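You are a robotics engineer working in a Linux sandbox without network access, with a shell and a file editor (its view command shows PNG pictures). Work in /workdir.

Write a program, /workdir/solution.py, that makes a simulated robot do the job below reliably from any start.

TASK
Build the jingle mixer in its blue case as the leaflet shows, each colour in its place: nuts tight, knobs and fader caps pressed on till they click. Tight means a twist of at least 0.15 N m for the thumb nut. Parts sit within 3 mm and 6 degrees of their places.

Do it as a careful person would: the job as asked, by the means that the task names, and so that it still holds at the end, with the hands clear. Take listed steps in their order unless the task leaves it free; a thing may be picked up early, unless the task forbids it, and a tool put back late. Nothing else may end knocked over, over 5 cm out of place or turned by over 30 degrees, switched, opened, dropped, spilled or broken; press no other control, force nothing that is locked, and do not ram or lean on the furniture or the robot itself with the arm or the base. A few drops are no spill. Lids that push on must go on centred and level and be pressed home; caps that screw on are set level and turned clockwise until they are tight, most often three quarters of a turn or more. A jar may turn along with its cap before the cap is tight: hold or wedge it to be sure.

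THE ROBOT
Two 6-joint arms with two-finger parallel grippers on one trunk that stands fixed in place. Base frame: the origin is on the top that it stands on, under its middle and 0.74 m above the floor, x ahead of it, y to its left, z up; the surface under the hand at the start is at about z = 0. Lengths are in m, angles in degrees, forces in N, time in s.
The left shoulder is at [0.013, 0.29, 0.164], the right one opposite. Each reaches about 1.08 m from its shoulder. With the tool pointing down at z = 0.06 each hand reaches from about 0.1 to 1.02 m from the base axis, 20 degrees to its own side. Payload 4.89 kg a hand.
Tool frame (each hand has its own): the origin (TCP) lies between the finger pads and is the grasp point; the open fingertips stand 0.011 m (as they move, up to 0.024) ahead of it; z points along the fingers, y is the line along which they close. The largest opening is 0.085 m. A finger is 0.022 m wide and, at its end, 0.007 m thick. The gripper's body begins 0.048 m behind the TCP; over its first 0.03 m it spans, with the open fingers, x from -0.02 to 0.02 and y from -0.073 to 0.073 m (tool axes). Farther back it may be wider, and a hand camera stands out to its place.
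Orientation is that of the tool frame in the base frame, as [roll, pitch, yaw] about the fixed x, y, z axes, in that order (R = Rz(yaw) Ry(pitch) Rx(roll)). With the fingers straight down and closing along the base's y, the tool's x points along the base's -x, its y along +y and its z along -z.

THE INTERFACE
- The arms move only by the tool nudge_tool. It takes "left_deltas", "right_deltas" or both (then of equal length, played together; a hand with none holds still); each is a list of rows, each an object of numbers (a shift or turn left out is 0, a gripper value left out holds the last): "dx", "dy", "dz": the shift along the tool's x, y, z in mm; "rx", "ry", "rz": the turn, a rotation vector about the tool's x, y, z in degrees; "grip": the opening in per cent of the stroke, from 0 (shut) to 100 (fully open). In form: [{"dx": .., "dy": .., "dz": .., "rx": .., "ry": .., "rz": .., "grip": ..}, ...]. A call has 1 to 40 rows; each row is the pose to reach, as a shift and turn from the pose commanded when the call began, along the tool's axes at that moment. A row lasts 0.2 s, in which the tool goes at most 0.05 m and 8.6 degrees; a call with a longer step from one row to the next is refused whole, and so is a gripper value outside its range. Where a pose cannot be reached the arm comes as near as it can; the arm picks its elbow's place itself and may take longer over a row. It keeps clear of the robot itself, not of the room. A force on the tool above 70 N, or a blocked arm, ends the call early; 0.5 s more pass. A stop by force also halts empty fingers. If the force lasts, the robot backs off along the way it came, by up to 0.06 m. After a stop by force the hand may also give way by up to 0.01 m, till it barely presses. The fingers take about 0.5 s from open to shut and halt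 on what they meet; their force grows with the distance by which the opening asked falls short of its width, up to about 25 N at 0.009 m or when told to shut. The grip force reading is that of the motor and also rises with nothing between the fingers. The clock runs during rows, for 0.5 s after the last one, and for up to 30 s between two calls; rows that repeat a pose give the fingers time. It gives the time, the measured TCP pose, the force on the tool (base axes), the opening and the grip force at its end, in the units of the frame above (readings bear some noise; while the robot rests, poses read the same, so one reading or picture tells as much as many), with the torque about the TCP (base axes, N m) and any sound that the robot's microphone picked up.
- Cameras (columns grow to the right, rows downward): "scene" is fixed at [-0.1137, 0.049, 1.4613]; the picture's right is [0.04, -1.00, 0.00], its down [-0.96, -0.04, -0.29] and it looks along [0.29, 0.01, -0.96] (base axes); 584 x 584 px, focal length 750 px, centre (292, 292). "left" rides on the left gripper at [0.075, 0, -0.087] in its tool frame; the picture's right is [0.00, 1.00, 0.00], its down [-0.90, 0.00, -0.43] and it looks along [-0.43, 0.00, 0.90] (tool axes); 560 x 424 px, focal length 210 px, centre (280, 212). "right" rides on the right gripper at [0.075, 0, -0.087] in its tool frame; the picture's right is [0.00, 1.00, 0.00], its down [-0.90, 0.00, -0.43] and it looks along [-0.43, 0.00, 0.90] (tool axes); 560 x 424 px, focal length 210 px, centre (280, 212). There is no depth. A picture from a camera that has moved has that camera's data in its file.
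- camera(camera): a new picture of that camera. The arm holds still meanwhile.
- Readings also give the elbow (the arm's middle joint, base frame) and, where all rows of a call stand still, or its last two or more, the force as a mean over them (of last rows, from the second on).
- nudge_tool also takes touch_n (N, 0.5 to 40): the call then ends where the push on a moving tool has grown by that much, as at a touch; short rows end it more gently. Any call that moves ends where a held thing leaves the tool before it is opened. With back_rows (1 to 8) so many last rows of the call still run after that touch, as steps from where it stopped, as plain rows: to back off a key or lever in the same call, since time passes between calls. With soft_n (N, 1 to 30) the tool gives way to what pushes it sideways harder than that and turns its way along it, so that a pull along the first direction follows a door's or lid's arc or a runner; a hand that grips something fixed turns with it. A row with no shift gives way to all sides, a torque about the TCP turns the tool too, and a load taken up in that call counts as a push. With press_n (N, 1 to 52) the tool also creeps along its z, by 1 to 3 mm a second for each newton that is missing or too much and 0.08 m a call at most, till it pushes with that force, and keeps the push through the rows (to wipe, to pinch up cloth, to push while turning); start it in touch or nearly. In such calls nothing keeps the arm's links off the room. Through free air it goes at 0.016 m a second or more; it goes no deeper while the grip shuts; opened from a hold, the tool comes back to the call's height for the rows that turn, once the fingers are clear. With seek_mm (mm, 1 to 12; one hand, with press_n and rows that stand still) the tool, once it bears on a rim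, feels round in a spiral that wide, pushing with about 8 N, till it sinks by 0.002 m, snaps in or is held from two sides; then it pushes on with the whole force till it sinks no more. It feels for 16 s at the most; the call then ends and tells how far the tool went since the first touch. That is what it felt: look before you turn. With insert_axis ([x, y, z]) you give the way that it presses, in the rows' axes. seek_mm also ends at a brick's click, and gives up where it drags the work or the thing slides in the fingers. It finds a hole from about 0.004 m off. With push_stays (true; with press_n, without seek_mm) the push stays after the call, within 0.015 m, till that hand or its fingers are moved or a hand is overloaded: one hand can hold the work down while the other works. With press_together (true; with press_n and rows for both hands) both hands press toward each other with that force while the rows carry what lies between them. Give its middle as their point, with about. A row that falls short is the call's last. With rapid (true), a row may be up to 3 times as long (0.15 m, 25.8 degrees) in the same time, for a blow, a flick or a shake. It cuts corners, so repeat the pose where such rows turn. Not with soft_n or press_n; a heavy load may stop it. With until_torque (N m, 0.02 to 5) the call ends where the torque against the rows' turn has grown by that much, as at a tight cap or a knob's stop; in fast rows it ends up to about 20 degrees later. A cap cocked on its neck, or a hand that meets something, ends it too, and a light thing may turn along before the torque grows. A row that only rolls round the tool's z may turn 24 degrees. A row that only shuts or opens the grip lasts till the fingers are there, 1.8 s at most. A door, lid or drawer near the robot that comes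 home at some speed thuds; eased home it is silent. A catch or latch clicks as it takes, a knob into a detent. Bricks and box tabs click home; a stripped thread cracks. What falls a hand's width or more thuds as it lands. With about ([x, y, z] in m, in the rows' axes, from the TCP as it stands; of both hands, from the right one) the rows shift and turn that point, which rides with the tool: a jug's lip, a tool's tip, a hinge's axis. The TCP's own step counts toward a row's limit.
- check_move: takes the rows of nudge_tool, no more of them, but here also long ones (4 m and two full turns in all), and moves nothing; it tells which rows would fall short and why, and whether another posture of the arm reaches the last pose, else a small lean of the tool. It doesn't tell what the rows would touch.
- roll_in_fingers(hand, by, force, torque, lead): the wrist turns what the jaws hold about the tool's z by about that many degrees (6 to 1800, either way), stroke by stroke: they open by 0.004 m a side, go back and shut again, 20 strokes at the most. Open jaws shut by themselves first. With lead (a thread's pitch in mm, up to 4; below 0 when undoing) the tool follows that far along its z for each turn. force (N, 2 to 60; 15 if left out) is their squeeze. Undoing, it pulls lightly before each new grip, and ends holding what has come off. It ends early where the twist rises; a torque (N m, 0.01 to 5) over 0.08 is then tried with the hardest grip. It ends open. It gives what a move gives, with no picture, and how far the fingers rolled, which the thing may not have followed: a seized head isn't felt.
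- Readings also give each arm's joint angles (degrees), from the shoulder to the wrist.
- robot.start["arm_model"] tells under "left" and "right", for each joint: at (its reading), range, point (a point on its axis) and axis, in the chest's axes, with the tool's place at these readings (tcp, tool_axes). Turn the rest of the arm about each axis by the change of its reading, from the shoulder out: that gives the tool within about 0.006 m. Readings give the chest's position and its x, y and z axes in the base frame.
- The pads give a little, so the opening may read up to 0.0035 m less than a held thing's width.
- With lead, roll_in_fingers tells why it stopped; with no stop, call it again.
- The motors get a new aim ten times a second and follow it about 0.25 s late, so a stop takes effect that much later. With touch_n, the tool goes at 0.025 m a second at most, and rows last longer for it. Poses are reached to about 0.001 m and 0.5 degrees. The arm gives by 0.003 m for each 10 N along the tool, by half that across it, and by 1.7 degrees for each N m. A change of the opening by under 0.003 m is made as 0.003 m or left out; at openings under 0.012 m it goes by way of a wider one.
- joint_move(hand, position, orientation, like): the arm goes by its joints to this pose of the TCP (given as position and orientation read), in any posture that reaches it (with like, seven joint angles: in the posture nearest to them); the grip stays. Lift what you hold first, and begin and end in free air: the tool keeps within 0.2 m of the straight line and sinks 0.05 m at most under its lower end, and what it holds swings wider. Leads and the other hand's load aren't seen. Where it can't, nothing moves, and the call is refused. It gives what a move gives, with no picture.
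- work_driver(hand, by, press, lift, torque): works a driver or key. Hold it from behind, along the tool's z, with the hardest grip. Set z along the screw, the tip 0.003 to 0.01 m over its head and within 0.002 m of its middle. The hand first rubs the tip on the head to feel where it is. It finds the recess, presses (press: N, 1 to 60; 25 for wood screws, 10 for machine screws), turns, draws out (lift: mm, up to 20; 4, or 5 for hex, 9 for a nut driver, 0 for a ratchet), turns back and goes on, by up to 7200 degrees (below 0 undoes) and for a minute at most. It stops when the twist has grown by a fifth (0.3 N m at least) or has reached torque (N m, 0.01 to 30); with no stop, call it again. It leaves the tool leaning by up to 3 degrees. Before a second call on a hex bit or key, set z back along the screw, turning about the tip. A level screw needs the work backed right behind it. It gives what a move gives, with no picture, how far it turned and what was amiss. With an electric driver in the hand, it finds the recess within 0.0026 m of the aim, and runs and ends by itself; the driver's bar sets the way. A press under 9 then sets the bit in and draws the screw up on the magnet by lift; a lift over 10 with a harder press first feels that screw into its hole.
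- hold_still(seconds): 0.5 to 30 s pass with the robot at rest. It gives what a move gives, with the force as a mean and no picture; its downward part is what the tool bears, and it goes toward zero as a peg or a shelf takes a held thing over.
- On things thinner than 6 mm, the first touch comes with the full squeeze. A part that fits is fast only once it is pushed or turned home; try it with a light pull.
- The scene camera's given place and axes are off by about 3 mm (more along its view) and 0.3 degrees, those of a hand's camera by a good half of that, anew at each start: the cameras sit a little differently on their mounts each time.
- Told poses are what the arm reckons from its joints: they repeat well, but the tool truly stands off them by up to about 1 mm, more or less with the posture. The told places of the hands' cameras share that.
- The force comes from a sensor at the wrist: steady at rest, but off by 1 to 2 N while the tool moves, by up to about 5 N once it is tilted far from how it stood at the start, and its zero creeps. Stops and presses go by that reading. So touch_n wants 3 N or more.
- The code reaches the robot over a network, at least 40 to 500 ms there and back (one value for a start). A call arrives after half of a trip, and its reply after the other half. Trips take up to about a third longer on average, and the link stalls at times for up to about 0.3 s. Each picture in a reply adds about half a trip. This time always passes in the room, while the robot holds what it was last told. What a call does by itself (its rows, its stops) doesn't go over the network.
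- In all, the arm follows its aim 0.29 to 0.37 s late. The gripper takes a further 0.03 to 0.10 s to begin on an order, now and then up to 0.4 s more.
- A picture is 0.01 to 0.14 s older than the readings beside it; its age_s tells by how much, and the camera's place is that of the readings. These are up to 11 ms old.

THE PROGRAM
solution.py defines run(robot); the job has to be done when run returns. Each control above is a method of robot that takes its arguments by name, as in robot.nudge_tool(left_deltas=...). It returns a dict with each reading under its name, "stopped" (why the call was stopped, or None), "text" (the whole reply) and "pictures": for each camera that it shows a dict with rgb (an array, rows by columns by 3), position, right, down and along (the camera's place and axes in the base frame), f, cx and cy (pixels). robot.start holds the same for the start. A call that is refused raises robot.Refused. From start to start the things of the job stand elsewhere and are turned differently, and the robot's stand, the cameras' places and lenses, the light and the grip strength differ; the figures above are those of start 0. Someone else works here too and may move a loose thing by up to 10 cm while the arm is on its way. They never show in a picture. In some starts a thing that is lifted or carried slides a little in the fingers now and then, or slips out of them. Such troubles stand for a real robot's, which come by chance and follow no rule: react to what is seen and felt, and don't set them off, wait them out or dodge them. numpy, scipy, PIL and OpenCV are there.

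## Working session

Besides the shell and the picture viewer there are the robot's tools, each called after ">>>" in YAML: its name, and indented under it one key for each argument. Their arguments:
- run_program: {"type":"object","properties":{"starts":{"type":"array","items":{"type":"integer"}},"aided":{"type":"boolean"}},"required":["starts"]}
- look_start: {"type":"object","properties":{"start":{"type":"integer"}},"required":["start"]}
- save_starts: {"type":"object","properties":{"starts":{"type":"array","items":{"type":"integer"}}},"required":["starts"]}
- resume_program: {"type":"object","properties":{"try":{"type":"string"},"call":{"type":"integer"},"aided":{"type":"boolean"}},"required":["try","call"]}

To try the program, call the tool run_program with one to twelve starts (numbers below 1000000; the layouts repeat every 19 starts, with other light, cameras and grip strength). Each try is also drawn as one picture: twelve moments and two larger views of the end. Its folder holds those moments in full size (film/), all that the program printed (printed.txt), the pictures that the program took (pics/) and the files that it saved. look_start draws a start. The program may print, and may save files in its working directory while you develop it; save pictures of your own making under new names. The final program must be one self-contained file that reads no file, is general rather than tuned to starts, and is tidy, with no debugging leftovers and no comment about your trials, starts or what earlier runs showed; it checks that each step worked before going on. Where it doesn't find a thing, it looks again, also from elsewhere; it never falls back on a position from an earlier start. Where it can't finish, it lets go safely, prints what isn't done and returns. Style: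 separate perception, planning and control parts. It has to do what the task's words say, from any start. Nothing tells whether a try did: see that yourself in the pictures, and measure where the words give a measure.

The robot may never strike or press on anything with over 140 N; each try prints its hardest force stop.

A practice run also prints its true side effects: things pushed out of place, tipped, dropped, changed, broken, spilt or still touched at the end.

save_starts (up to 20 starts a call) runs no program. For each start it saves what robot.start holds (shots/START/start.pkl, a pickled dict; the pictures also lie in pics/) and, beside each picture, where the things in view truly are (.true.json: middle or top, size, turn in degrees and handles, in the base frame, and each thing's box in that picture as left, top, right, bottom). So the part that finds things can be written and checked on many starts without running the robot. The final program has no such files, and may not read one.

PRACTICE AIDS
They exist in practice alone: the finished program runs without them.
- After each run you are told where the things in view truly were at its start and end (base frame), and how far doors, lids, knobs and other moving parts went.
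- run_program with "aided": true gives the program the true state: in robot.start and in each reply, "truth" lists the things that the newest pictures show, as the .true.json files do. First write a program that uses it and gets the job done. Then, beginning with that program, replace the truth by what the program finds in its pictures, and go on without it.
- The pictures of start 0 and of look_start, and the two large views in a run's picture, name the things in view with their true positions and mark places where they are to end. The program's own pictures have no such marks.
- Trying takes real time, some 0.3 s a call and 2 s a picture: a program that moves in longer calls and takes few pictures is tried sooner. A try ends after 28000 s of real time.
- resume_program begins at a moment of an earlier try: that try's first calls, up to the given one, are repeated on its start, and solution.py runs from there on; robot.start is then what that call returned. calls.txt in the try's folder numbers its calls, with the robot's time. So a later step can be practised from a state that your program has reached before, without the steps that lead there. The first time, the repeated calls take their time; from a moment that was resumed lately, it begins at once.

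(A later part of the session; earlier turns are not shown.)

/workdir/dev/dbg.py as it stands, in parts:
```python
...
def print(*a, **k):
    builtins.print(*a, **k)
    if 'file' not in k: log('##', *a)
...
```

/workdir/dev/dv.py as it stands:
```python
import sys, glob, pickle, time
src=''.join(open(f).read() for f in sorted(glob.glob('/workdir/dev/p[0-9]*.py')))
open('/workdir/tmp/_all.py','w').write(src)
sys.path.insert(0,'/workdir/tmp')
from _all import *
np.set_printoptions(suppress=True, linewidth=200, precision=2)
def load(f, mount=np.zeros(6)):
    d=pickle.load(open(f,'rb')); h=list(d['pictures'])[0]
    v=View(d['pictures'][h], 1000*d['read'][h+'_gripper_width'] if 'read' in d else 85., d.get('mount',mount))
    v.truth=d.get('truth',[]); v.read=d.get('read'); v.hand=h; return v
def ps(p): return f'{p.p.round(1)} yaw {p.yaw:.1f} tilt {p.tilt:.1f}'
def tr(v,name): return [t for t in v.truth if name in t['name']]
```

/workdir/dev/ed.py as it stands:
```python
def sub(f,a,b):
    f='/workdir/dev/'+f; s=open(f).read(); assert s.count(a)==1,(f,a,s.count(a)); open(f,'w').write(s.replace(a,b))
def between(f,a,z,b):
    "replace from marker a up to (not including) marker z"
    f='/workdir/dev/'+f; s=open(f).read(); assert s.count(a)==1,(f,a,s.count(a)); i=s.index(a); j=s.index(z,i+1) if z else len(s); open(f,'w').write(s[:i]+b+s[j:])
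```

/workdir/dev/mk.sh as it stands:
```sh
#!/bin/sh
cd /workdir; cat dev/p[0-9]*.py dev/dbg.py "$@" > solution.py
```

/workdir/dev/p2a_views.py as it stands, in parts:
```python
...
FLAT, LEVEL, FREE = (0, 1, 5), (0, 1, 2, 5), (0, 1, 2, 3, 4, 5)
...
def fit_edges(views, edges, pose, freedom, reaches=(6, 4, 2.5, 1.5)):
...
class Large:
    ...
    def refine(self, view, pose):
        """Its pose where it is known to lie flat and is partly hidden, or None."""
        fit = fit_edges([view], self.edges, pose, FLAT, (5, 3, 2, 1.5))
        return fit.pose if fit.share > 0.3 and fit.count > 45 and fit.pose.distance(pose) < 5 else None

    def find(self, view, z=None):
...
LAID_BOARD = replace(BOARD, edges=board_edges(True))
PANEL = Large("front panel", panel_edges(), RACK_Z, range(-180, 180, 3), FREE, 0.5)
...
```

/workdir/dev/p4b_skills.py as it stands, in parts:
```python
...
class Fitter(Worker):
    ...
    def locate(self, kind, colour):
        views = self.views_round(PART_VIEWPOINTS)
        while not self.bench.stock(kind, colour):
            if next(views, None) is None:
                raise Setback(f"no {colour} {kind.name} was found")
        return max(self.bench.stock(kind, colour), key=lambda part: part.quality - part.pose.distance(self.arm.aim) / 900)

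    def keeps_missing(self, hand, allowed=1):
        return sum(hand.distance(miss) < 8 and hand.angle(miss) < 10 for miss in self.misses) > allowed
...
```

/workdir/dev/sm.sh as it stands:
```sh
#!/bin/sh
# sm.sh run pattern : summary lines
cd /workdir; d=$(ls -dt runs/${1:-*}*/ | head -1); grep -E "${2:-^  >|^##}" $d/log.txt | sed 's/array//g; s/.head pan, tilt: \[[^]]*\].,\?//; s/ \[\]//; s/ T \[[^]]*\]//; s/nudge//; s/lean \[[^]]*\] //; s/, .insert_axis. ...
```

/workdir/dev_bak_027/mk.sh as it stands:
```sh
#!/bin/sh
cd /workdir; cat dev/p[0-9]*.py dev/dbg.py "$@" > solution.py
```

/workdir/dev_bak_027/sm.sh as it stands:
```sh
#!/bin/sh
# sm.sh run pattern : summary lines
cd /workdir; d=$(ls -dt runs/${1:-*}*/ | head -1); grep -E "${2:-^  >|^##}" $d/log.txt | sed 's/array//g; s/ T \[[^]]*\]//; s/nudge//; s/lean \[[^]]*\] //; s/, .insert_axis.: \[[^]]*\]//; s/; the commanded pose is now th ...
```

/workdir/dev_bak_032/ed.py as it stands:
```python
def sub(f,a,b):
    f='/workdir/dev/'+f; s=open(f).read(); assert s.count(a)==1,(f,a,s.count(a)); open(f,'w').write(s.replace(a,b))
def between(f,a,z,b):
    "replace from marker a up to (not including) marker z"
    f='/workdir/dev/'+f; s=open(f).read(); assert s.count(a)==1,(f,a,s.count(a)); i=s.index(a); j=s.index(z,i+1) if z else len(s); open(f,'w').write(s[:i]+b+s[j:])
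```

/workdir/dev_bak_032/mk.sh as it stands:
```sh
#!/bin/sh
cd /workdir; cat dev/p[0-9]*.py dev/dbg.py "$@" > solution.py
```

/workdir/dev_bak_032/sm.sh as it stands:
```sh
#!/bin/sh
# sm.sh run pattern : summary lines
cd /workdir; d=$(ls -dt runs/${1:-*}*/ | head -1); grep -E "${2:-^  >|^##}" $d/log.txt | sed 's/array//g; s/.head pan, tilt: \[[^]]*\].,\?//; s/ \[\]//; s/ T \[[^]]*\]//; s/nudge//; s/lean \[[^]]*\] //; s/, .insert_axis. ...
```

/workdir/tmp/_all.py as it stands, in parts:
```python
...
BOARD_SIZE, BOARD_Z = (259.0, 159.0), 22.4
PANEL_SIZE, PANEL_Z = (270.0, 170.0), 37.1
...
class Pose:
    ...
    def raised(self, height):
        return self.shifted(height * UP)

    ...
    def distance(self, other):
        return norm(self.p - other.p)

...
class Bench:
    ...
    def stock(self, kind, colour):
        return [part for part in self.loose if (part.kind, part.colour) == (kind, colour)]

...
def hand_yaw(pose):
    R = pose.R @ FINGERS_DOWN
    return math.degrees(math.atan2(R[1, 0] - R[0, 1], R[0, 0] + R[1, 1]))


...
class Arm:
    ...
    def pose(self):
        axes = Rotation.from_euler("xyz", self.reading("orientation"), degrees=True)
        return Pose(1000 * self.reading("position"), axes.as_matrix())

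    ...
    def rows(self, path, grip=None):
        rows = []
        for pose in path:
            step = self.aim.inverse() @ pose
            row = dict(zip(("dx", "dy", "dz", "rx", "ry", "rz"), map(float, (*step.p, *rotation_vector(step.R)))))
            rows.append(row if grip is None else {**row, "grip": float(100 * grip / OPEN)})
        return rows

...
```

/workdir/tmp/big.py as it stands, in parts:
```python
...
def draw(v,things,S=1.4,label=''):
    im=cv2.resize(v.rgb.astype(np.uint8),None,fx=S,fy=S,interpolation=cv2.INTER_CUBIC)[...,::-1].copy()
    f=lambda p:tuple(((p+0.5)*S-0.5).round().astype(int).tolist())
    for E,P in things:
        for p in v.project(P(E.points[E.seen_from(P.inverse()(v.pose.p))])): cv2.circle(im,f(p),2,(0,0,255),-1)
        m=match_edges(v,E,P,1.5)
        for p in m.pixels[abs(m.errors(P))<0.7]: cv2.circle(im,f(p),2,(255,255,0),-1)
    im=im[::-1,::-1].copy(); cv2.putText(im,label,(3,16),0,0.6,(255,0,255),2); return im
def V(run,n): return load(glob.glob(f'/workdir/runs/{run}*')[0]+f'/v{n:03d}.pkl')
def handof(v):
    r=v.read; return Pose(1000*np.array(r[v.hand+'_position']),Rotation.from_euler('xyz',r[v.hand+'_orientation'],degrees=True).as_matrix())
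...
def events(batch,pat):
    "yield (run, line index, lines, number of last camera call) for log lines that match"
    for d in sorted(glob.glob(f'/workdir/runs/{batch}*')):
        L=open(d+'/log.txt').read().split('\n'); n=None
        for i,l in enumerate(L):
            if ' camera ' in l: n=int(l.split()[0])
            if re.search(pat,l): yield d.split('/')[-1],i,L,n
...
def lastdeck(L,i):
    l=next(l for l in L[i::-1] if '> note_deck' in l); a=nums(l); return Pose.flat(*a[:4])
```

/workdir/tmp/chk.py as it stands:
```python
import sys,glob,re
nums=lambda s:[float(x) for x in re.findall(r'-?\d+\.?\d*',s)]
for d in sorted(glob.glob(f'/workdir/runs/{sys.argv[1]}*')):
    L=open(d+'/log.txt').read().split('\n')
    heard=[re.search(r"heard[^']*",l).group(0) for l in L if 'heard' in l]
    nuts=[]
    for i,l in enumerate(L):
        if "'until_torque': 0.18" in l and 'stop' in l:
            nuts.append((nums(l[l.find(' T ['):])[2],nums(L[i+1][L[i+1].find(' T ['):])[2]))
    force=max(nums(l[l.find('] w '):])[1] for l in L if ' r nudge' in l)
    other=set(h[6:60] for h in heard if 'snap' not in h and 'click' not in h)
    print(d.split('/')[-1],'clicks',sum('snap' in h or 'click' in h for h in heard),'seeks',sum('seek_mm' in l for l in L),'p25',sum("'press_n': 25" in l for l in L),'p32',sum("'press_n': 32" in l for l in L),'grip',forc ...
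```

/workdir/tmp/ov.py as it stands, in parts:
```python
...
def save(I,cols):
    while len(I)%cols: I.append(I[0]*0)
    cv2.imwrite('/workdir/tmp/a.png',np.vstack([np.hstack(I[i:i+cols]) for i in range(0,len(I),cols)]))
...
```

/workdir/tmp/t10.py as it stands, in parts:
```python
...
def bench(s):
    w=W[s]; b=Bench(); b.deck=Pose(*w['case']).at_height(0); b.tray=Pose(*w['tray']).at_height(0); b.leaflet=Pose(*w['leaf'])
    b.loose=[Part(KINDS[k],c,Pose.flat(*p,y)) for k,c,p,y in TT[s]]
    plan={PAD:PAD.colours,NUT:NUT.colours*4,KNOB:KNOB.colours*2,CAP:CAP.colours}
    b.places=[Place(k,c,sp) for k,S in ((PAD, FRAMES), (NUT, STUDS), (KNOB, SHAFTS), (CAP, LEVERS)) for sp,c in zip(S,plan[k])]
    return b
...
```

```bash
cd /workdir; python tmp/chk.py 032; grep -n "until_torque" -A1 runs/032_start54/log.txt | cut -c1-420 | head -40
```

```text
032_start54 clicks 9 seeks 4 p25 8 p32 0 grip 40.4 nuts -0.12/0.16 -0.22/0.04 -0.18/0.11 -0.09/0.15 NO 0 
032_start56 clicks 9 seeks 1 p25 7 p32 0 grip 35.8 nuts -0.23/-0.02 -0.21/0.13 -0.14/0.28 -0.15/0.12 NO 1 
032_start57 clicks 9 seeks 2 p25 9 p32 0 grip 43.4 nuts -0.05/0.15 -0.15/0.01 -0.16/0.07 -0.12/0.02 NO 0 
032_start64 clicks 9 seeks 2 p25 9 p32 0 grip 33.5 nuts -0.23/0.04 -0.18/0.22 -0.15/0.25 -0.22/0.22 NO 0 
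032_start65 clicks 9 seeks 5 p25 9 p32 0 grip 28.6 nuts -0.18/0.11 -0.15/0.21 -0.20/-0.01 -0.19/0.11 NO 0 
032_start67 clicks 9 seeks 4 p25 9 p32 0 grip 34.7 nuts -0.15/0.24 -0.16/0.23 -0.18/0.18 -0.18/0.21 NO 0 
032_start68 clicks 9 seeks 1 p25 8 p32 0 grip 22.5 nuts -0.24/-0.08 -0.17/0.11 -0.19/0.01 -0.18/0.08 NO 0 
032_start69 clicks 9 seeks 3 p25 8 p32 0 grip 42.4 nuts -0.18/0.36 -0.18/0.30 -0.19/0.14 -0.23/0.24 NO 0 
032_start70 clicks 9 seeks 2 p25 8 p32 0 grip 30.6 nuts -0.18/0.19 -0.13/0.28 -0.14/0.15 -0.14/0.24 NO 0 
032_start79 clicks 9 seeks 2 p25 9 p32 0 grip 23.8 nuts -0.22/0.01 -0.22/0.05 -0.15/0.10 -0.16/0.11 NO 0 
032_start82 clicks 9 seeks 2 p25 9 p32 0 grip 30.6 nuts -0.18/0.14 -0.19/0.20 -0.17/0.17 -0.18/0.13 NO 0 
032_start90 clicks 9 seeks 5 p25 9 p32 0 grip 22.5 nuts -0.17/0.05 -0.18/0.05 -0.12/0.17 -0.13/0.00 NO 0 
243:188 t336/515 r nudge {'until_torque': 0.11} [203.7 176.2  69.9] yaw -91.2 lean [-0.1 -0.4] F [0.2, -3.9, 0.8] T [-0.04, -0.01, 0.03] w 24.3 13.3 
244-189 t341/521 r nudge  [203.8 177.   70. ] yaw -141.0 lean [ 0.3 -0.3] F [1.3, -1.9, -0.1] T [0.02, -0.03, 0.03] w 24.9 13.8 
245:190 t344/531 r nudge {'until_torque': 0.11} [203.4 176.9  69.2] yaw -91.0 lean [-0.1 -0.1] F [0.0, -0.5, 0.0] T [-0.01, 0.02, 0.01] w 24.9 13.7 
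246-191 t349/536 r nudge  [203.8 177.   69.2] yaw -140.9 lean [-0.  0.] F [0.3, -0.7, -0.5] T [0.01, 0.02, -0.01] w 24.9 15.1 
247:192 t353/547 r nudge {'until_torque': 0.11} [203.7 177.1  68.3] yaw -91.3 lean [-0.1  0. ] F [0.1, -0.4, -0.5] T [0.01, 0.08, 0.01] w 24.9 15.5 
248-193 t358/553 r nudge  [204.2 177.1  68.5] yaw -141.0 lean [ 0.1 -0. ] F [0.0, -0.6, -0.4] T [0.04, -0.03, 0.0] w 24.0 11.5 
249:194 t361/565 r nudge {'until_torque': 0.11} [203.7 177.4  67.6] yaw -91.4 lean [-0.1  0. ] F [0.3, -0.4, -0.1] T [0.01, 0.08, 0.0] w 24.0 11.8 
250-195 t366/571 r nudge  [204.  177.2  67.6] yaw -141.1 lean [ 0.  -0.4] F [0.8, -1.7, 0.3] T [-0.04, -0.06, 0.04] w 24.9 13.4 
251:196 t370/582 r nudge {'until_torque': 0.11} [203.5 176.   66.7] yaw -91.4 lean [-0.1 -0.3] F [-2.1, -4.5, 0.3] T [-0.12, -0.03, 0.0] w 24.3 11.8 
252-197 t375/591 r nudge  [203.9 177.1  66.8] yaw -140.9 lean [-0.1 -0.1] F [1.3, -1.6, 0.7] T [-0.03, 0.04, 0.02] w 24.9 13.7 
253:198 t379/605 r nudge {'until_torque': 0.11} [203.5 177.1  65.8] yaw -91.3 lean [ 0. -0.] F [-3.8, -1.3, 0.0] T [0.04, -0.02, 0.02] w 24.9 13.4 
254-199 t384/612 r nudge  [204.1 177.2  65.7] yaw -140.8 lean [ 0. -0.] F [0.5, -0.3, -0.2] T [0.04, 0.03, -0.02] w 24.9 15.1 
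255:200 t388/624 r nudge {'until_torque': 0.11} [203.3 177.4  64.8] yaw -91.6 lean [-0.1 -0.1] F [-3.4, -1.8, 0.2] T [0.1, 0.03, 0.03] w 24.9 15.5 
256-201 t393/633 r nudge  [203.8 177.3  65.9] yaw -140.8 lean [ 0.1 -0.1] F [0.4, -0.2, -0.5] T [-0.03, -0.01, 0.0] w 24.0 11.6 
257:202 t395/640 r nudge {'until_torque': 0.11} [203.5 176.4  65.6] yaw 87.7 lean [-0.1 -0.2] F [-1.4, 0.4, -0.3] T [0.04, -0.05, -0.13] w 24.3 15.4 ['stop 8 (right hand): the torque grew by the amount asked; the commanded pose is now the measured one']
258-203 t397/644 r nudge  [203.5 176.4  65.7] yaw 87.8 lean [-0.1 -0.2] F [0.3, 0.1, -0.1] T [-0.01, 0.03, -0.01] w 24.3 27.4 
259:204 t398/646 r nudge {'until_torque': 0.18} [203.5 176.5  65.7] yaw 85.2 lean [-0.1 -0.2] F [-0.6, 0.3, 0.1] T [0.03, -0.11, -0.12] w 24.0 27.2 ['stop 3 (right hand): the torque grew by the amount asked; the commanded pose is now the measured one']
260-205 t400/650 r nudge  [203.4 176.6  65.6] yaw 55.8 lean [-0.1 -0.2] F [0.2, -0.2, -0.5] T [0.05, 0.06, 0.16] w 24.9 29.3 
--
285:223 t431/699 r nudge {'until_torque': 0.11} [336.4 -58.1  70.3] yaw -119.7 lean [0.1 0. ] F [-0.2, 0.1, -0.2] T [0.0, -0.01, 0.04] w 24.9 14.2 
286-224 t436/705 r nudge  [336.6 -58.1  70.5] yaw -169.2 lean [-0.1  0.1] F [0.2, -0.2, -0.4] T [0.0, 0.02, 0.02] w 24.0 11.3 
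287:225 t440/713 r nudge {'until_torque': 0.11} [336.4 -57.9  69.5] yaw -120.0 lean [0.2 0.2] F [0.3, -0.4, -0.4] T [0.1, -0.02, 0.0] w 24.0 11.7 
288-226 t445/720 r nudge  [336.3 -58.1  69.9] yaw -169.1 lean [0.  0.4] F [0.6, -1.3, 0.2] T [-0.02, 0.01, 0.02] w 24.9 13.8 
289:227 t448/729 r nudge {'until_torque': 0.11} [336.4 -58.   68.8] yaw -120.0 lean [0.1 0. ] F [0.3, -0.3, 0.6] T [0.04, 0.09, 0.02] w 24.9 13.3 
290-228 t453/735 r nudge  [336.8 -58.   68.5] yaw -169.3 lean [-0.   0.1] F [0.7, -0.5, -0.3] T [0.08, 0.1, 0.01] w 24.9 14.5 
291:229 t457/745 r nudge {'until_torque': 0.11} [336.4 -57.6  67.6] yaw -119.5 lean [0.  0.1] F [0.5, -0.5, -0.1] T [0.06, 0.04, 0.01] w 24.9 15.4 
292-230 t462/752 r nudge  [336.1 -58.1  67.6] yaw -169.7 lean [-0.3  0.3] F [-3.1, -1.1, -0.1] T [-0.01, 0.03, 0.04] w 24.0 12.7 
293:231 t466/763 r nudge {'until_torque': 0.11} [336.2 -58.2  66.8] yaw -119.5 lean [0.1 0.2] F [-0.3, 0.2, -0.3] T [0.01, 0.0, 0.04] w 24.0 11.5 
294-232 t470/769 r nudge  [336.7 -58.   66.3] yaw -169.5 lean [-0.1  0.3] F [-0.2, -0.7, -0.3] T [0.15, 0.05, 0.03] w 24.9 13.6 
295:233 t474/781 r nudge {'until_torque': 0.11} [336.6 -57.8  65.5] yaw -119.7 lean [0.1 0.2] F [-0.2, -0.3, -0.2] T [0.02, 0.02, -0.01] w 24.9 13.2 
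296-234 t479/787 r nudge  [336.7 -58.1  65.6] yaw -169.4 lean [0.1 0.2] F [0.2, -1.2, 0.2] T [0.04, 0.01, 0.0] w 24.9 15.6 
297:235 t482/799 r nudge {'until_torque': 0.11} [336.4 -57.8  64.8] yaw -119.9 lean [0.  0.1] F [0.0, -0.1, -0.5] T [0.01, -0.01, -0.02] w 24.9 15.0 
298-236 t487/806 r nudge  [336.8 -58.2  65.7] yaw -169.2 lean [-0.1  0.3] F [0.6, -0.3, -0.2] T [-0.05, 0.06, 0.01] w 24.3 11.4 
299:237 t490/814 r nudge {'until_torque': 0.11} [335.8 -58.2  64.9] yaw 25.3 lean [ 0.1 -0. ] F [0.6, -0.2, -0.4] T [0.07, 0.04, -0.01] w 24.3 15.8 ['stop 10 (right hand): the torque grew by the amount asked; the commanded pose is now the measured one']
300-238 t492/818 r nudge  [335.6 -58.4  65. ] yaw 25.4 lean [ 0.  -0.1] F [-3.0, -0.6, -0.3] T [0.13, 0.05, 0.0] w 24.3 27.2 
301:239 t493/821 r nudge {'until_torque': 0.18} [335.8 -58.3  65. ] yaw 21.4 lean [ 0.  -0.1] F [0.3, 0.1, -0.1] T [0.03, 0.02, -0.22] w 24.0 27.1 ['stop 3 (right hand): the torque grew by the amount asked; the commanded pose is now the measured one']
302-240 t495/826 r nudge  [335.6 -58.3  64.9] yaw -8.3 lean [-0.  -0.1] F [0.7, -0.4, 0.1] T [0.06, 0.11, 0.04] w 24.3 27.4 
--
325:256 t520/866 r nudge {'until_torque': 0.11} [337.5 175.1  70.7] yaw -101.7 lean [0.1 0.1] F [0.3, -3.3, -2.2] T [0.01, 0.02, 0.04] w 24.9 13.6 
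326-257 t525/872 r nudge  [337.9 175.6  70.9] yaw -151.4 lean [-0.1  0.2] F [0.4, -0.1, 0.3] T [0.0, 0.05, -0.01] w 24.3 12.3 
```

```bash
cd /workdir; ls runs/032_start54 | grep -v pkl; cat runs/032_start54/printed.txt | head -40; ls runs | head -30
```

```text
calls.txt
film
film.png
log.txt
pics
printed.txt
solution.py
The mixer is built.
002_start1
003_start0
004_start0
005_start0
006_start0
007_start0
008_start1
008_start2
008_start3
008_start4
008_start5
008_start6
008_start7
008_start8
008_start9
009_start10
009_start11
009_start12
009_start13
009_start14
009_start15
009_start16
009_start17
009_start18
009_start19
010_start19
011_start19
012_start0
013_start0
014_start0
```

```bash
cd /workdir; grep -n "until_torque': 0.18" -B2 -A6 runs/032_start68/log.txt | cut -c1-260 | head -12; head -3 runs/032_start68/calls.txt; sed -n 195,205p runs/032_start68/calls.txt | cut -c1-200
```

```text
271-212 t386/590 r nudge {'until_torque': 0.11} [252.8 177.2  65.1] yaw 88.0 lean [ 0.2 -0.1] F [-0.8, 0.5, -0.9] T [0.0, -0.03, -0.04] w 23.9 13.6 ['stop 8 (right hand): the torque grew by the amount asked; the commanded pose is now the measured one']
272-213 t389/594 r nudge  [252.7 176.5  65.2] yaw 93.7 lean [-0.1 -0.3] F [-1.3, -0.1, 0.0] T [-0.07, -0.02, -0.01] w 24.8 22.0 
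273:214 t390/597 r nudge {'until_torque': 0.18} [252.8 177.3  65.4] yaw 86.9 lean [-0.1 -0.3] F [-0.9, 0.5, -0.1] T [-0.05, -0.05, -0.24] w 23.9 21.8 ['stop 4 (right hand): the torque grew by the amount asked; the commanded pose is now the measured one']
274-215 t393/603 r nudge  [252.9 177.2  65.3] yaw 57.5 lean [-0.2 -0.2] F [-0.7, -0.7, 2.9] T [0.02, 0.04, -0.08] w 24.4 21.6 
275-216 t394/604 r nudge  [252.6 177.2  64.1] yaw 57.5 lean [-0.2 -0.2] F [-0.5, 0.3, 0.1] T [-0.04, -0.06, -0.01] w 32.8 0.0 
276-217 t396/606 r nudge  [252.6 177.3 113.9] yaw 57.5 lean [-0.2 -0.2] F [-0.4, 0.5, -0.2] T [-0.08, -0.04, -0.03] w 32.8 0.2 
277-218 camera right
278-  > note_deck (True, '[319.4  60.7   0. ] yaw -89.89 tilt 0.00')
279-  > note_place (True, (array([ 0.07, -0.5 ,  0.  ]), 0.0, 0.93, [('thumb nut', [0.252, 0.177], -52.0, 0, [0.037, 0.051])]))
--
311-245 t480/753 r nudge {'until_torque': 0.11} [387.  -57.1  65. ] yaw 12.3 lean [0.4 0.1] F [0.6, 1.0, 0.7] T [-0.01, -0.11, -0.05] w 24.4 12.7 ['stop 10 (right hand): the torque grew by the amount asked; the commanded pose is now the measured one']
312-246 t482/757 r nudge  [386.4 -57.4  65. ] yaw 13.7 lean [0.4 0.1] F [-1.8, -1.1, -0.1] T [0.08, 0.05, -0.03] w 24.4 21.2 
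1 1.6 s nudge_tool
2 3.0 s nudge_tool
3 5.8 s nudge_tool
195 317.1 s nudge_tool
196 319.2 s nudge_tool
197 320.4 s nudge_tool
198 323.0 s nudge_tool
199 329.0 s nudge_tool
200 332.6 s nudge_tool
201 338.5 s nudge_tool
202 342.5 s nudge_tool
203 348.4 s nudge_tool
204 352.0 s nudge_tool
205 356.8 s nudge_tool
```

```bash
cd /workdir; cat > solution.py <<'EOF'
def run(robot):
    def nut():
        r = robot.camera(camera='right')
        return [(t['centre'], t['yaw']) for t in r['truth'] if 'nut' in t['name'] and t['centre'][1] > 0.15]
    print('open', nut())
    r = robot.nudge_tool(right_deltas=[{'grip': 0}]*3)
    print(r['right_wrist_torque'], r['right_orientation'], nut())
    for k in range(8):
        r = robot.nudge_tool(right_deltas=[{'rz': 0.6}]*3)
        print(r['right_wrist_torque'], r['right_orientation'], nut())
    for T in (0.15, 0.2, 0.25, 0.3, 0.4, 0.5):
        r = robot.nudge_tool(right_deltas=[{'grip': 40}]*3+[{'grip': 0}]*4)
        r = robot.nudge_tool(right_deltas=[{'rz': 1.0*k} for k in range(1, 20)], until_torque=T)
        print(T, r['stopped'], r['right_wrist_torque'], r['right_orientation'], nut())
EOF
```

```text
(no output)
```

>>> resume_program:
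  try: "032_start68"
  call: 216
  aided: true

```text
start 68: the program ran to its end; ended at 445 s after 37 calls; force stops 0; side effects: mixer nut2 is still touched; picture: runs/033_start68/film.png
truly, at the start (base frame, m): circuit board middle [0.347, 0.402, 0.032], turned -92.0 degrees; front panel middle [0.594, 0.384, 0.029], turned 59.0 degrees; green jingle pad middle [0.503, -0.32, 0.011], turned -156.0 degrees; orange jingle pad middle [0.375, -0.144, 0.015], turned 137.0 degrees; purple jingle pad middle [0.435, -0.336, 0.015], turned -90.0 degrees; white jingle pad middle [0.373, -0.275, 0.015], turned 160.0 degrees; thumb nut middle [0.456, -0.088, 0.007], turned 51.0 degrees; thumb nut middle [0.431, -0.15, 0.011], turned -18.0 degrees; thumb nut middle [0.384, -0.2, 0.011], turned -118.0 degrees; thumb nut middle [0.375, -0.336, 0.011], turned -90.0 degrees; red knob middle [0.42, -0.287, 0.014], turned 154.0 degrees; red knob middle [0.318, -0.29, 0.014], turned -90.0 degrees; blue knob middle [0.322, -0.143, 0.014], turned 144.0 degrees; blue knob middle [0.175, -0.143, 0.01], turned -123.0 degrees; yellow knob middle [0.457, -0.227, 0.014], turned -106.0 degrees; yellow knob middle [0.318, -0.34, 0.014], turned -90.0 degrees
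truly, at the end (base frame, m): circuit board middle [0.319, 0.06, 0.036], turned -90.0 degrees; front panel middle [0.319, 0.061, 0.047], turned -90.0 degrees; green jingle pad middle [0.316, 0.02, 0.034], turned 90.0 degrees; orange jingle pad middle [0.316, -0.021, 0.034], turned 0.0 degrees; purple jingle pad middle [0.273, 0.021, 0.034], turned -90.0 degrees; white jingle pad middle [0.274, -0.022, 0.034], turned 91.0 degrees; thumb nut middle [0.456, -0.088, 0.007], turned 51.0 degrees; thumb nut middle [0.424, -0.134, 0.011], turned -22.0 degrees; thumb nut middle [0.252, 0.176, 0.044], turned -55.0 degrees; red knob middle [0.42, -0.287, 0.014], turned 154.0 degrees; blue knob middle [0.322, -0.143, 0.014], turned 144.0 degrees; blue knob middle [0.175, -0.143, 0.01], turned -123.0 degrees; yellow knob middle [0.457, -0.227, 0.014], turned -106.0 degrees; red fader cap middle [0.085, -0.246, 0.008], turned -82.0 degrees; blue fader cap middle [0.197, -0.1, 0.008], turned -2.0 degrees; yellow fader cap middle [0.243, -0.312, 0.012], turned -162.0 degrees
open [([0.252, 0.177, 0.044], -52.0)]
[0.01, 0.09, -0.09] [179.9, -0.3, -122.6] [([0.252, 0.177, 0.044], -52.0)]
[0.1, 0.06, -0.04] [179.9, -0.3, -123.1] [([0.252, 0.177, 0.044], -52.0)]
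[-0.07, -0.01, -0.02] [179.9, -0.3, -123.7] [([0.252, 0.177, 0.044], -52.0)]
[-0.04, -0.15, 0.03] [179.9, -0.3, -124.1] [([0.252, 0.177, 0.044], -52.0)]
[-0.02, -0.04, 0.07] [179.9, -0.4, -124.6] [([0.252, 0.177, 0.044], -52.0)]
[-0.01, -0.1, 0.1] [179.9, -0.4, -125.2] [([0.252, 0.177, 0.044], -52.0)]
[-0.08, -0.2, 0.11] [179.9, -0.4, -125.9] [([0.252, 0.177, 0.044], -52.0)]
[0.03, -0.03, 0.11] [179.9, -0.4, -126.4] [([0.252, 0.177, 0.044], -53.0)]
[-0.1, -0.11, 0.15] [179.9, -0.4, -126.9] [([0.252, 0.177, 0.044], -53.0)]
0.15 stopped in row 3 (right hand): the torque grew by the amount asked; the commanded pose is now the measured one [0.0, -0.08, -0.2] [179.9, -0.4, -128.1] [([0.252, 0.177, 0.044], -53.0)]
0.2 stopped in row 4 (right hand): the torque grew by the amount asked; the commanded pose is now the measured one [-0.08, -0.04, -0.16] [179.9, -0.4, -129.2] [([0.252, 0.177, 0.044], -53.0)]
0.25 stopped in row 4 (right hand): the torque grew by the amount asked; the commanded pose is now the measured one [0.0, -0.09, -0.12] [-180.0, -0.5, -130.3] [([0.252, 0.177, 0.044], -53.0)]
0.3 None [-0.06, -0.06, 0.11] [180.0, -0.5, -148.7] [([0.252, 0.177, 0.044], -54.0)]
0.4 None [-0.02, -0.02, 0.17] [-179.7, -0.4, -167.5] [([0.252, 0.176, 0.044], -55.0)]
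0.5 None [-0.04, -0.05, 0.04] [-179.6, -0.3, 173.1] [([0.252, 0.176, 0.044], -55.0)]
```

```bash
cd /workdir; cat tmp/big.py tmp/t35.py; dev/sm.sh 032_start67 '^##' 200;  dev/sm.sh 032_start56 '^##' 200; grep -h '^##' runs/03[02]*/log.txt runs/02[789]*/log.txt | sort | uniq -c | sort -rn
```

```text
from ov import *
def draw(v,things,S=1.4,label=''):
    im=cv2.resize(v.rgb.astype(np.uint8),None,fx=S,fy=S,interpolation=cv2.INTER_CUBIC)[...,::-1].copy()
    f=lambda p:tuple(((p+0.5)*S-0.5).round().astype(int).tolist())
    for E,P in things:
        for p in v.project(P(E.points[E.seen_from(P.inverse()(v.pose.p))])): cv2.circle(im,f(p),2,(0,0,255),-1)
        m=match_edges(v,E,P,1.5)
        for p in m.pixels[abs(m.errors(P))<0.7]: cv2.circle(im,f(p),2,(255,255,0),-1)
    im=im[::-1,::-1].copy(); cv2.putText(im,label,(3,16),0,0.6,(255,0,255),2); return im
def V(run,n): return load(glob.glob(f'/workdir/runs/{run}*')[0]+f'/v{n:03d}.pkl')
def handof(v):
    r=v.read; return Pose(1000*np.array(r[v.hand+'_position']),Rotation.from_euler('xyz',r[v.hand+'_orientation'],degrees=True).as_matrix())
import re
def events(batch,pat):
    "yield (run, line index, lines, number of last camera call) for log lines that match"
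    for d in sorted(glob.glob(f'/workdir/runs/{batch}*')):
        L=open(d+'/log.txt').read().split('\n'); n=None
        for i,l in enumerate(L):
            if ' camera ' in l: n=int(l.split()[0])
            if re.search(pat,l): yield d.split('/')[-1],i,L,n
def nums(s): return [float(x) for x in re.findall(r'-?\d+\.?\d*',s)]
def lastdeck(L,i):
    l=next(l for l in L[i::-1] if '> note_deck' in l); a=nums(l); return Pose.flat(*a[:4])
from big import *
I=[]
for run,i,L,n in events('030',r"> note_deck \(False"):
    v=V(run,n); deck=lastdeck(L,i)
    top=PANEL if any('front panel' in l for l in L[:i]) else LAID_BOARD; z=PANEL_Z if top is PANEL else BOARD_Z
    f=fit_edges([v],top.edges,deck.raised(z),FLAT,(5,3,2,1.5)); g=fit_edges([v],top.edges,deck.raised(z),LEVEL,(5,3,2,1.5)); h=fit_edges([v],top.edges,deck.raised(z),FREE,(5,3,2,1.5))
    print(run,n,top.name,round(hand_yaw(handof(v))),f'{f.share:.2f} {f.count}',(f.pose.p-deck.p).round(1),f'| {g.share:.2f} {g.count}',(g.pose.p-deck.p).round(1),f'| {h.share:.2f} {h.count}',(h.pose.p-deck.p).round(1),round(h.pose.tilt,2))
    if (run[-2:],n) in (('56',139),('56',503),('58',353),('53',520)): I.append(draw(v,[(top.edges,f.pose)],label=f'{run} {n}'))
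save(I,2)
## Setback: the right arm was stopped: stopped in row 6 (right hand): the held thing left the tool.
## Setback: the mixer is no longer where it was.
## Setback: the mixer is no longer where it was.
## Setback: the fingers met something beside the fader cap.
## The mixer is built.
## Setback: the fingers met something over the front panel.
## The mixer is built.
     73 ## Setback: the mixer is no longer where it was.
     25 ## The mixer is built.
     18 ## Setback: the circuit board did not go down on the studs.
     13 ## Setback: the pad has slid in the fingers.
      8 ## Stopped, because the mixer is no longer where it was. Not done: the jingle pads; the front panel; the thumb nuts; the knobs; the fader caps.
      6 ## Setback: the hand could not get at a ochre thumb nut.
      5 ## Setback: the fingers missed the fader cap.
      5 ## Setback: the case was not found.
      4 ## Setback: the pad did not go on.
      3 ## Stopped, because the circuit board did not go down on the studs. Not done: the circuit board; the jingle pads; the front panel; the thumb nuts; the knobs; the fader caps.
      3 ## Setback: the circuit board does not lie flat in its place.
      2 ## Setback: there is no way to the case with the circuit board.
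      2 ## Setback: the left arm was stopped: stopped in row 8 (left hand): the held thing left the tool; the commanded pose is now the measured one.
      2 ## Setback: the front panel does not lie flat in its place.
      2 ## Setback: the fingers missed the pad.
      2 ## Setback: the fingers met something beside the fader cap.
      1 ## While letting go: the robot refused a move: 113.88235294117646 is not a number from 0 to 100.
      1 ## While letting go: the right arm was stopped: stopped in row 8 (right hand): the force on the tool passed its limit at 74 N (the readings are from after the stop); the commanded pose is now the measured one.
      1 ## Stopped, because the right arm was stopped: stopped in row 8 (right hand): the force on the tool passed its limit at 74 N (the readings are from after the stop); the commanded pose is now the measured one. Not done: the jingle pads; the front panel; the thumb nuts; the knobs; the fader caps.
      1 ## Stopped, because the mixer is no longer where it was. Not done: the knobs; the fader caps.
      1 ## Stopped, because the hand could not get at a ochre thumb nut. Not done: the thumb nuts; the knobs; the fader caps.
      1 ## Stopped, because the fingers missed the fader cap. Not done: the fader caps.
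      1 ## Stopped, because the case was not found. Not done: the front panel; the thumb nuts; the knobs; the fader caps.
      1 ## Setback: the thumb nut has slid in the fingers.
      1 ## Setback: the thumb nut did not go on.
      1 ## Setback: the right arm was stopped: stopped in row 9 (right hand): the held thing left the tool; the commanded pose is now the measured one.
      1 ## Setback: the right arm was stopped: stopped in row 9 (right hand): the force on the tool passed its limit at 71 N (the readings are from after the stop); the commanded pose is now the measured one.
      1 ## Setback: the right arm was stopped: stopped in row 8 (right hand): the held thing left the tool; the commanded pose is now the measured one.
      1 ## Setback: the right arm was stopped: stopped in row 8 (right hand): the force on the tool passed its limit at 74 N (the readings are from after the stop); the commanded pose is now the measured one.
      1 ## Setback: the right arm was stopped: stopped in row 8 (right hand): the force on the tool passed its limit at 72 N (the readings are from after the stop); the commanded pose is now the measured one.
      1 ## Setback: the right arm was stopped: stopped in row 8 (right hand): the force on the tool passed its limit at 71 N (the readings are from after the stop); the commanded pose is now the measured one.
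      1 ## Setback: the right arm was stopped: stopped in row 6 (right hand): the held thing left the tool; the commanded pose is now the measured one.
      1 ## Setback: the right arm was stopped: stopped in row 12 (right hand): the force on the tool passed its limit at 70 N (the readings are from after the stop); the commanded pose is now the measured one.
      1 ## Setback: the left arm was stopped: stopped in row 9 (left hand): the held thing left the tool; the commanded pose is now the measured one.
      1 ## Setback: the left arm was stopped: stopped in row 10 (left hand): the held thing left the tool; the commanded pose is now the measured one.
      1 ## Setback: the hand could not get at a yellow knob.
      1 ## Setback: the fingers missed the thumb nut.
      1 ## Setback: the fingers met something over the front panel.
      1 ## Setback: the fingers met something beside the pad.
      1 ## Setback: the fader cap has slid in the fingers.
      1 ## Setback: the circuit board has slid in the fingers.
```

```bash
cd /workdir; cat tmp/ov.py; dev/mk.sh; cat > tmp/t36.py <<'EOF'
from big import *
I=[];rows=[]
for run,i,L,n in events('032',r"> note_deck \("):
    v=V(run,n); deck=lastdeck(L,i)
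    top=PANEL if any('front panel' in l for l in L[:i]) else LAID_BOARD; z=PANEL_Z if top is PANEL else BOARD_Z
    f=fit_edges([v],top.edges,deck.raised(z),FLAT,(5,3,2,1.5))
    rows.append((f.count,round(f.share,2),run,n,top.name,round(hand_yaw(handof(v))),handof(v).p.round(),(f.pose.p-deck.p).round(1)[:2]))
    if 'False' in L[i]: I.append(draw(v,[(top.edges,f.pose)],label=f'{run} {n}'))
rows.sort(key=lambda r:r[0])
for r in rows[:14]: print(*r)
rows.sort(key=lambda r:r[1])
print()
for r in rows[:10]: print(*r)
save(I,2)
EOF
cd tmp; python t36.py
```

```text
import sys; sys.path.insert(0,'/workdir/dev')
from dv import *
W=pickle.load(open('/workdir/tmp/W.pkl','rb'))
def true_parts(v):
    for t in v.truth:
        n=t['name']
        for k,key in ((PAD,'pad'),(NUT,'nut'),(KNOB,'knob'),(CAP,'cap')):
            if key in n and 'mixer' not in n:
                yield Part(k,'ochre' if k is NUT else n.split()[0],Pose.flat(1000*t['centre'][0],1000*t['centre'][1],1000*t['foot_top_z'][0],t['yaw']))
def crop(v,part,S=7,H=18,pts=True,label=''):
    c=v.project(part.middle).round().astype(int)
    im=cv2.copyMakeBorder(v.rgb.astype(np.uint8),200,200,200,200,0)[c[1]-H+200:c[1]+H+200,c[0]-H+200:c[0]+H+200]
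    im=cv2.resize(im,None,fx=S,fy=S,interpolation=cv2.INTER_CUBIC)[...,::-1].copy()
    f=lambda p:tuple((((p-c+H)+0.5)*S-0.5).round().astype(int).tolist())
    if pts:
        E=WHITE_TOP if part.colour=="white" else OUTLINES[part.kind]
        for p in v.project(part.pose(E.points[E.seen_from(part.pose.inverse()(v.pose.p))])): cv2.circle(im,f(p),2,(0,0,0),-1)
        for p in match_edges(v,E,part.pose,2.5).pixels: cv2.circle(im,f(p),1,(255,255,0),-1)
    cv2.putText(im,label or f'{part.quality:.2f}',(3,14),0,0.5,(255,0,255),1)
    return im
def save(I,cols):
    while len(I)%cols: I.append(I[0]*0)
    cv2.imwrite('/workdir/tmp/a.png',np.vstack([np.hstack(I[i:i+cols]) for i in range(0,len(I),cols)]))
if __name__=='__main__':
    I=[]
    for s,r in ((3,1),(7,2),(12,1),(16,1)):
        v=load(f'survey/{s}/R{r}.pkl',W[s]['mount']); seen=set()
        for p in true_parts(v):
            if (p.kind,p.colour) in seen or p.colour in('purple','blue'): continue
            seen.add((p.kind,p.colour))
            q=fit_part(v,p.kind,p.colour,p.pose); print(s,p.kind.name,p.colour,(q.pose.p-p.pose.p).round(1),round(q.pose.yaw-p.pose.yaw),round(q.quality,2))
            I.append(crop(v,q))
    save(I,6)
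27 0.05 032_start82 62 circuit board 0 [259.  60. 150.] [-6.2 -1.6]
34 0.07 032_start57 62 circuit board 0 [310. 109. 151.] [-6.6  2.5]
42 0.43 032_start67 305 front panel 45 [201.  -8.  90.] [-0.5 -1.1]
44 0.44 032_start67 325 front panel 45 [202.  -7.  89.] [-0.3 -0.7]
47 0.47 032_start67 345 front panel 45 [203.  -7.  90.] [-0. -0.]
63 0.63 032_start82 308 front panel 45 [153. -59.  90.] [ 0. -0.]
65 0.41 032_start68 294 front panel 30 [252. -57.  90.] [-0.  0.]
67 0.66 032_start57 295 front panel 45 [204.  -8.  90.] [-0. -0.]
84 0.5 032_start70 301 front panel 30 [253.  -8.  89.] [ 0. -0.]
87 0.54 032_start90 291 front panel 30 [ 201. -107.   90.] [-0. -0.]
89 0.55 032_start79 283 front panel 30 [253. -58.  90.] [ 0. -0.]
100 0.61 032_start54 288 front panel 29 [202. -58.  90.] [0. 0.]
104 0.57 032_start56 267 front panel 45 [337. 176.  89.] [-0.  0.]
104 0.54 032_start70 265 front panel 45 [387. 226.  89.] [-0. -0.]

27 0.05 032_start82 62 circuit board 0 [259.  60. 150.] [-6.2 -1.6]
34 0.07 032_start57 62 circuit board 0 [310. 109. 151.] [-6.6  2.5]
130 0.4 032_start67 575 front panel 0 [220. 112.  91.] [0. 0.]
65 0.41 032_start68 294 front panel 30 [252. -57.  90.] [-0.  0.]
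135 0.41 032_start67 581 front panel 0 [218. 111. 105.] [ 0. -0.]
168 0.41 032_start64 466 front panel -180 [167. 151. 105.] [-0.  0.]
168 0.41 032_start65 495 front panel -180 [269. 150. 104.] [-0. -0.]
135 0.42 032_start90 493 front panel 0 [216.  13.  91.] [ 0. -0.]
42 0.43 032_start67 305 front panel 45 [201.  -8.  90.] [-0.5 -1.1]
169 0.43 032_start65 489 front panel -180 [267. 151.  92.] [-0. -0.]
```

```bash
cd /workdir/dev; cat > e_.py <<'EOF'
from ed import *
sub('p2a_views.py','''        """Its pose where it is known to lie flat and is partly hidden, or None."""
        fit = fit_edges([view], self.edges, pose, FLAT, (5, 3, 2, 1.5))
        return fit.pose if fit.share > 0.3 and fit.count > 45 and fit.pose.distance(pose) < 5 else None
''','''        """Its pose where it lies flat and is partly hidden, or None. A few edges only bear the known pose out."""
        fit = fit_edges([view], self.edges, pose, FLAT, (5, 3, 2, 1.5))
        if fit.share < 0.3 or fit.count < 25 or fit.pose.distance(pose) > 5:
            return None
        return fit.pose if fit.count > 55 else pose
''')
sub('p4b_skills.py','''        return max(self.bench.stock(kind, colour), key=lambda part: part.quality - part.pose.distance(self.arm.aim) / 900)
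''','''        return max(self.bench.stock(kind, colour),
                   key=lambda part: part.quality - part.pose.distance(self.arm.aim) / 900)
''')
EOF
python e_.py; cd ..; cat dev/p[0-9]*.py > solution.py; awk 'length>120' solution.py; python -m pyflakes solution.py 2>&1 | head; wc solution.py
```

```text
python3.13: No module named pyflakes
 1828  9448 82766 solution.py
```

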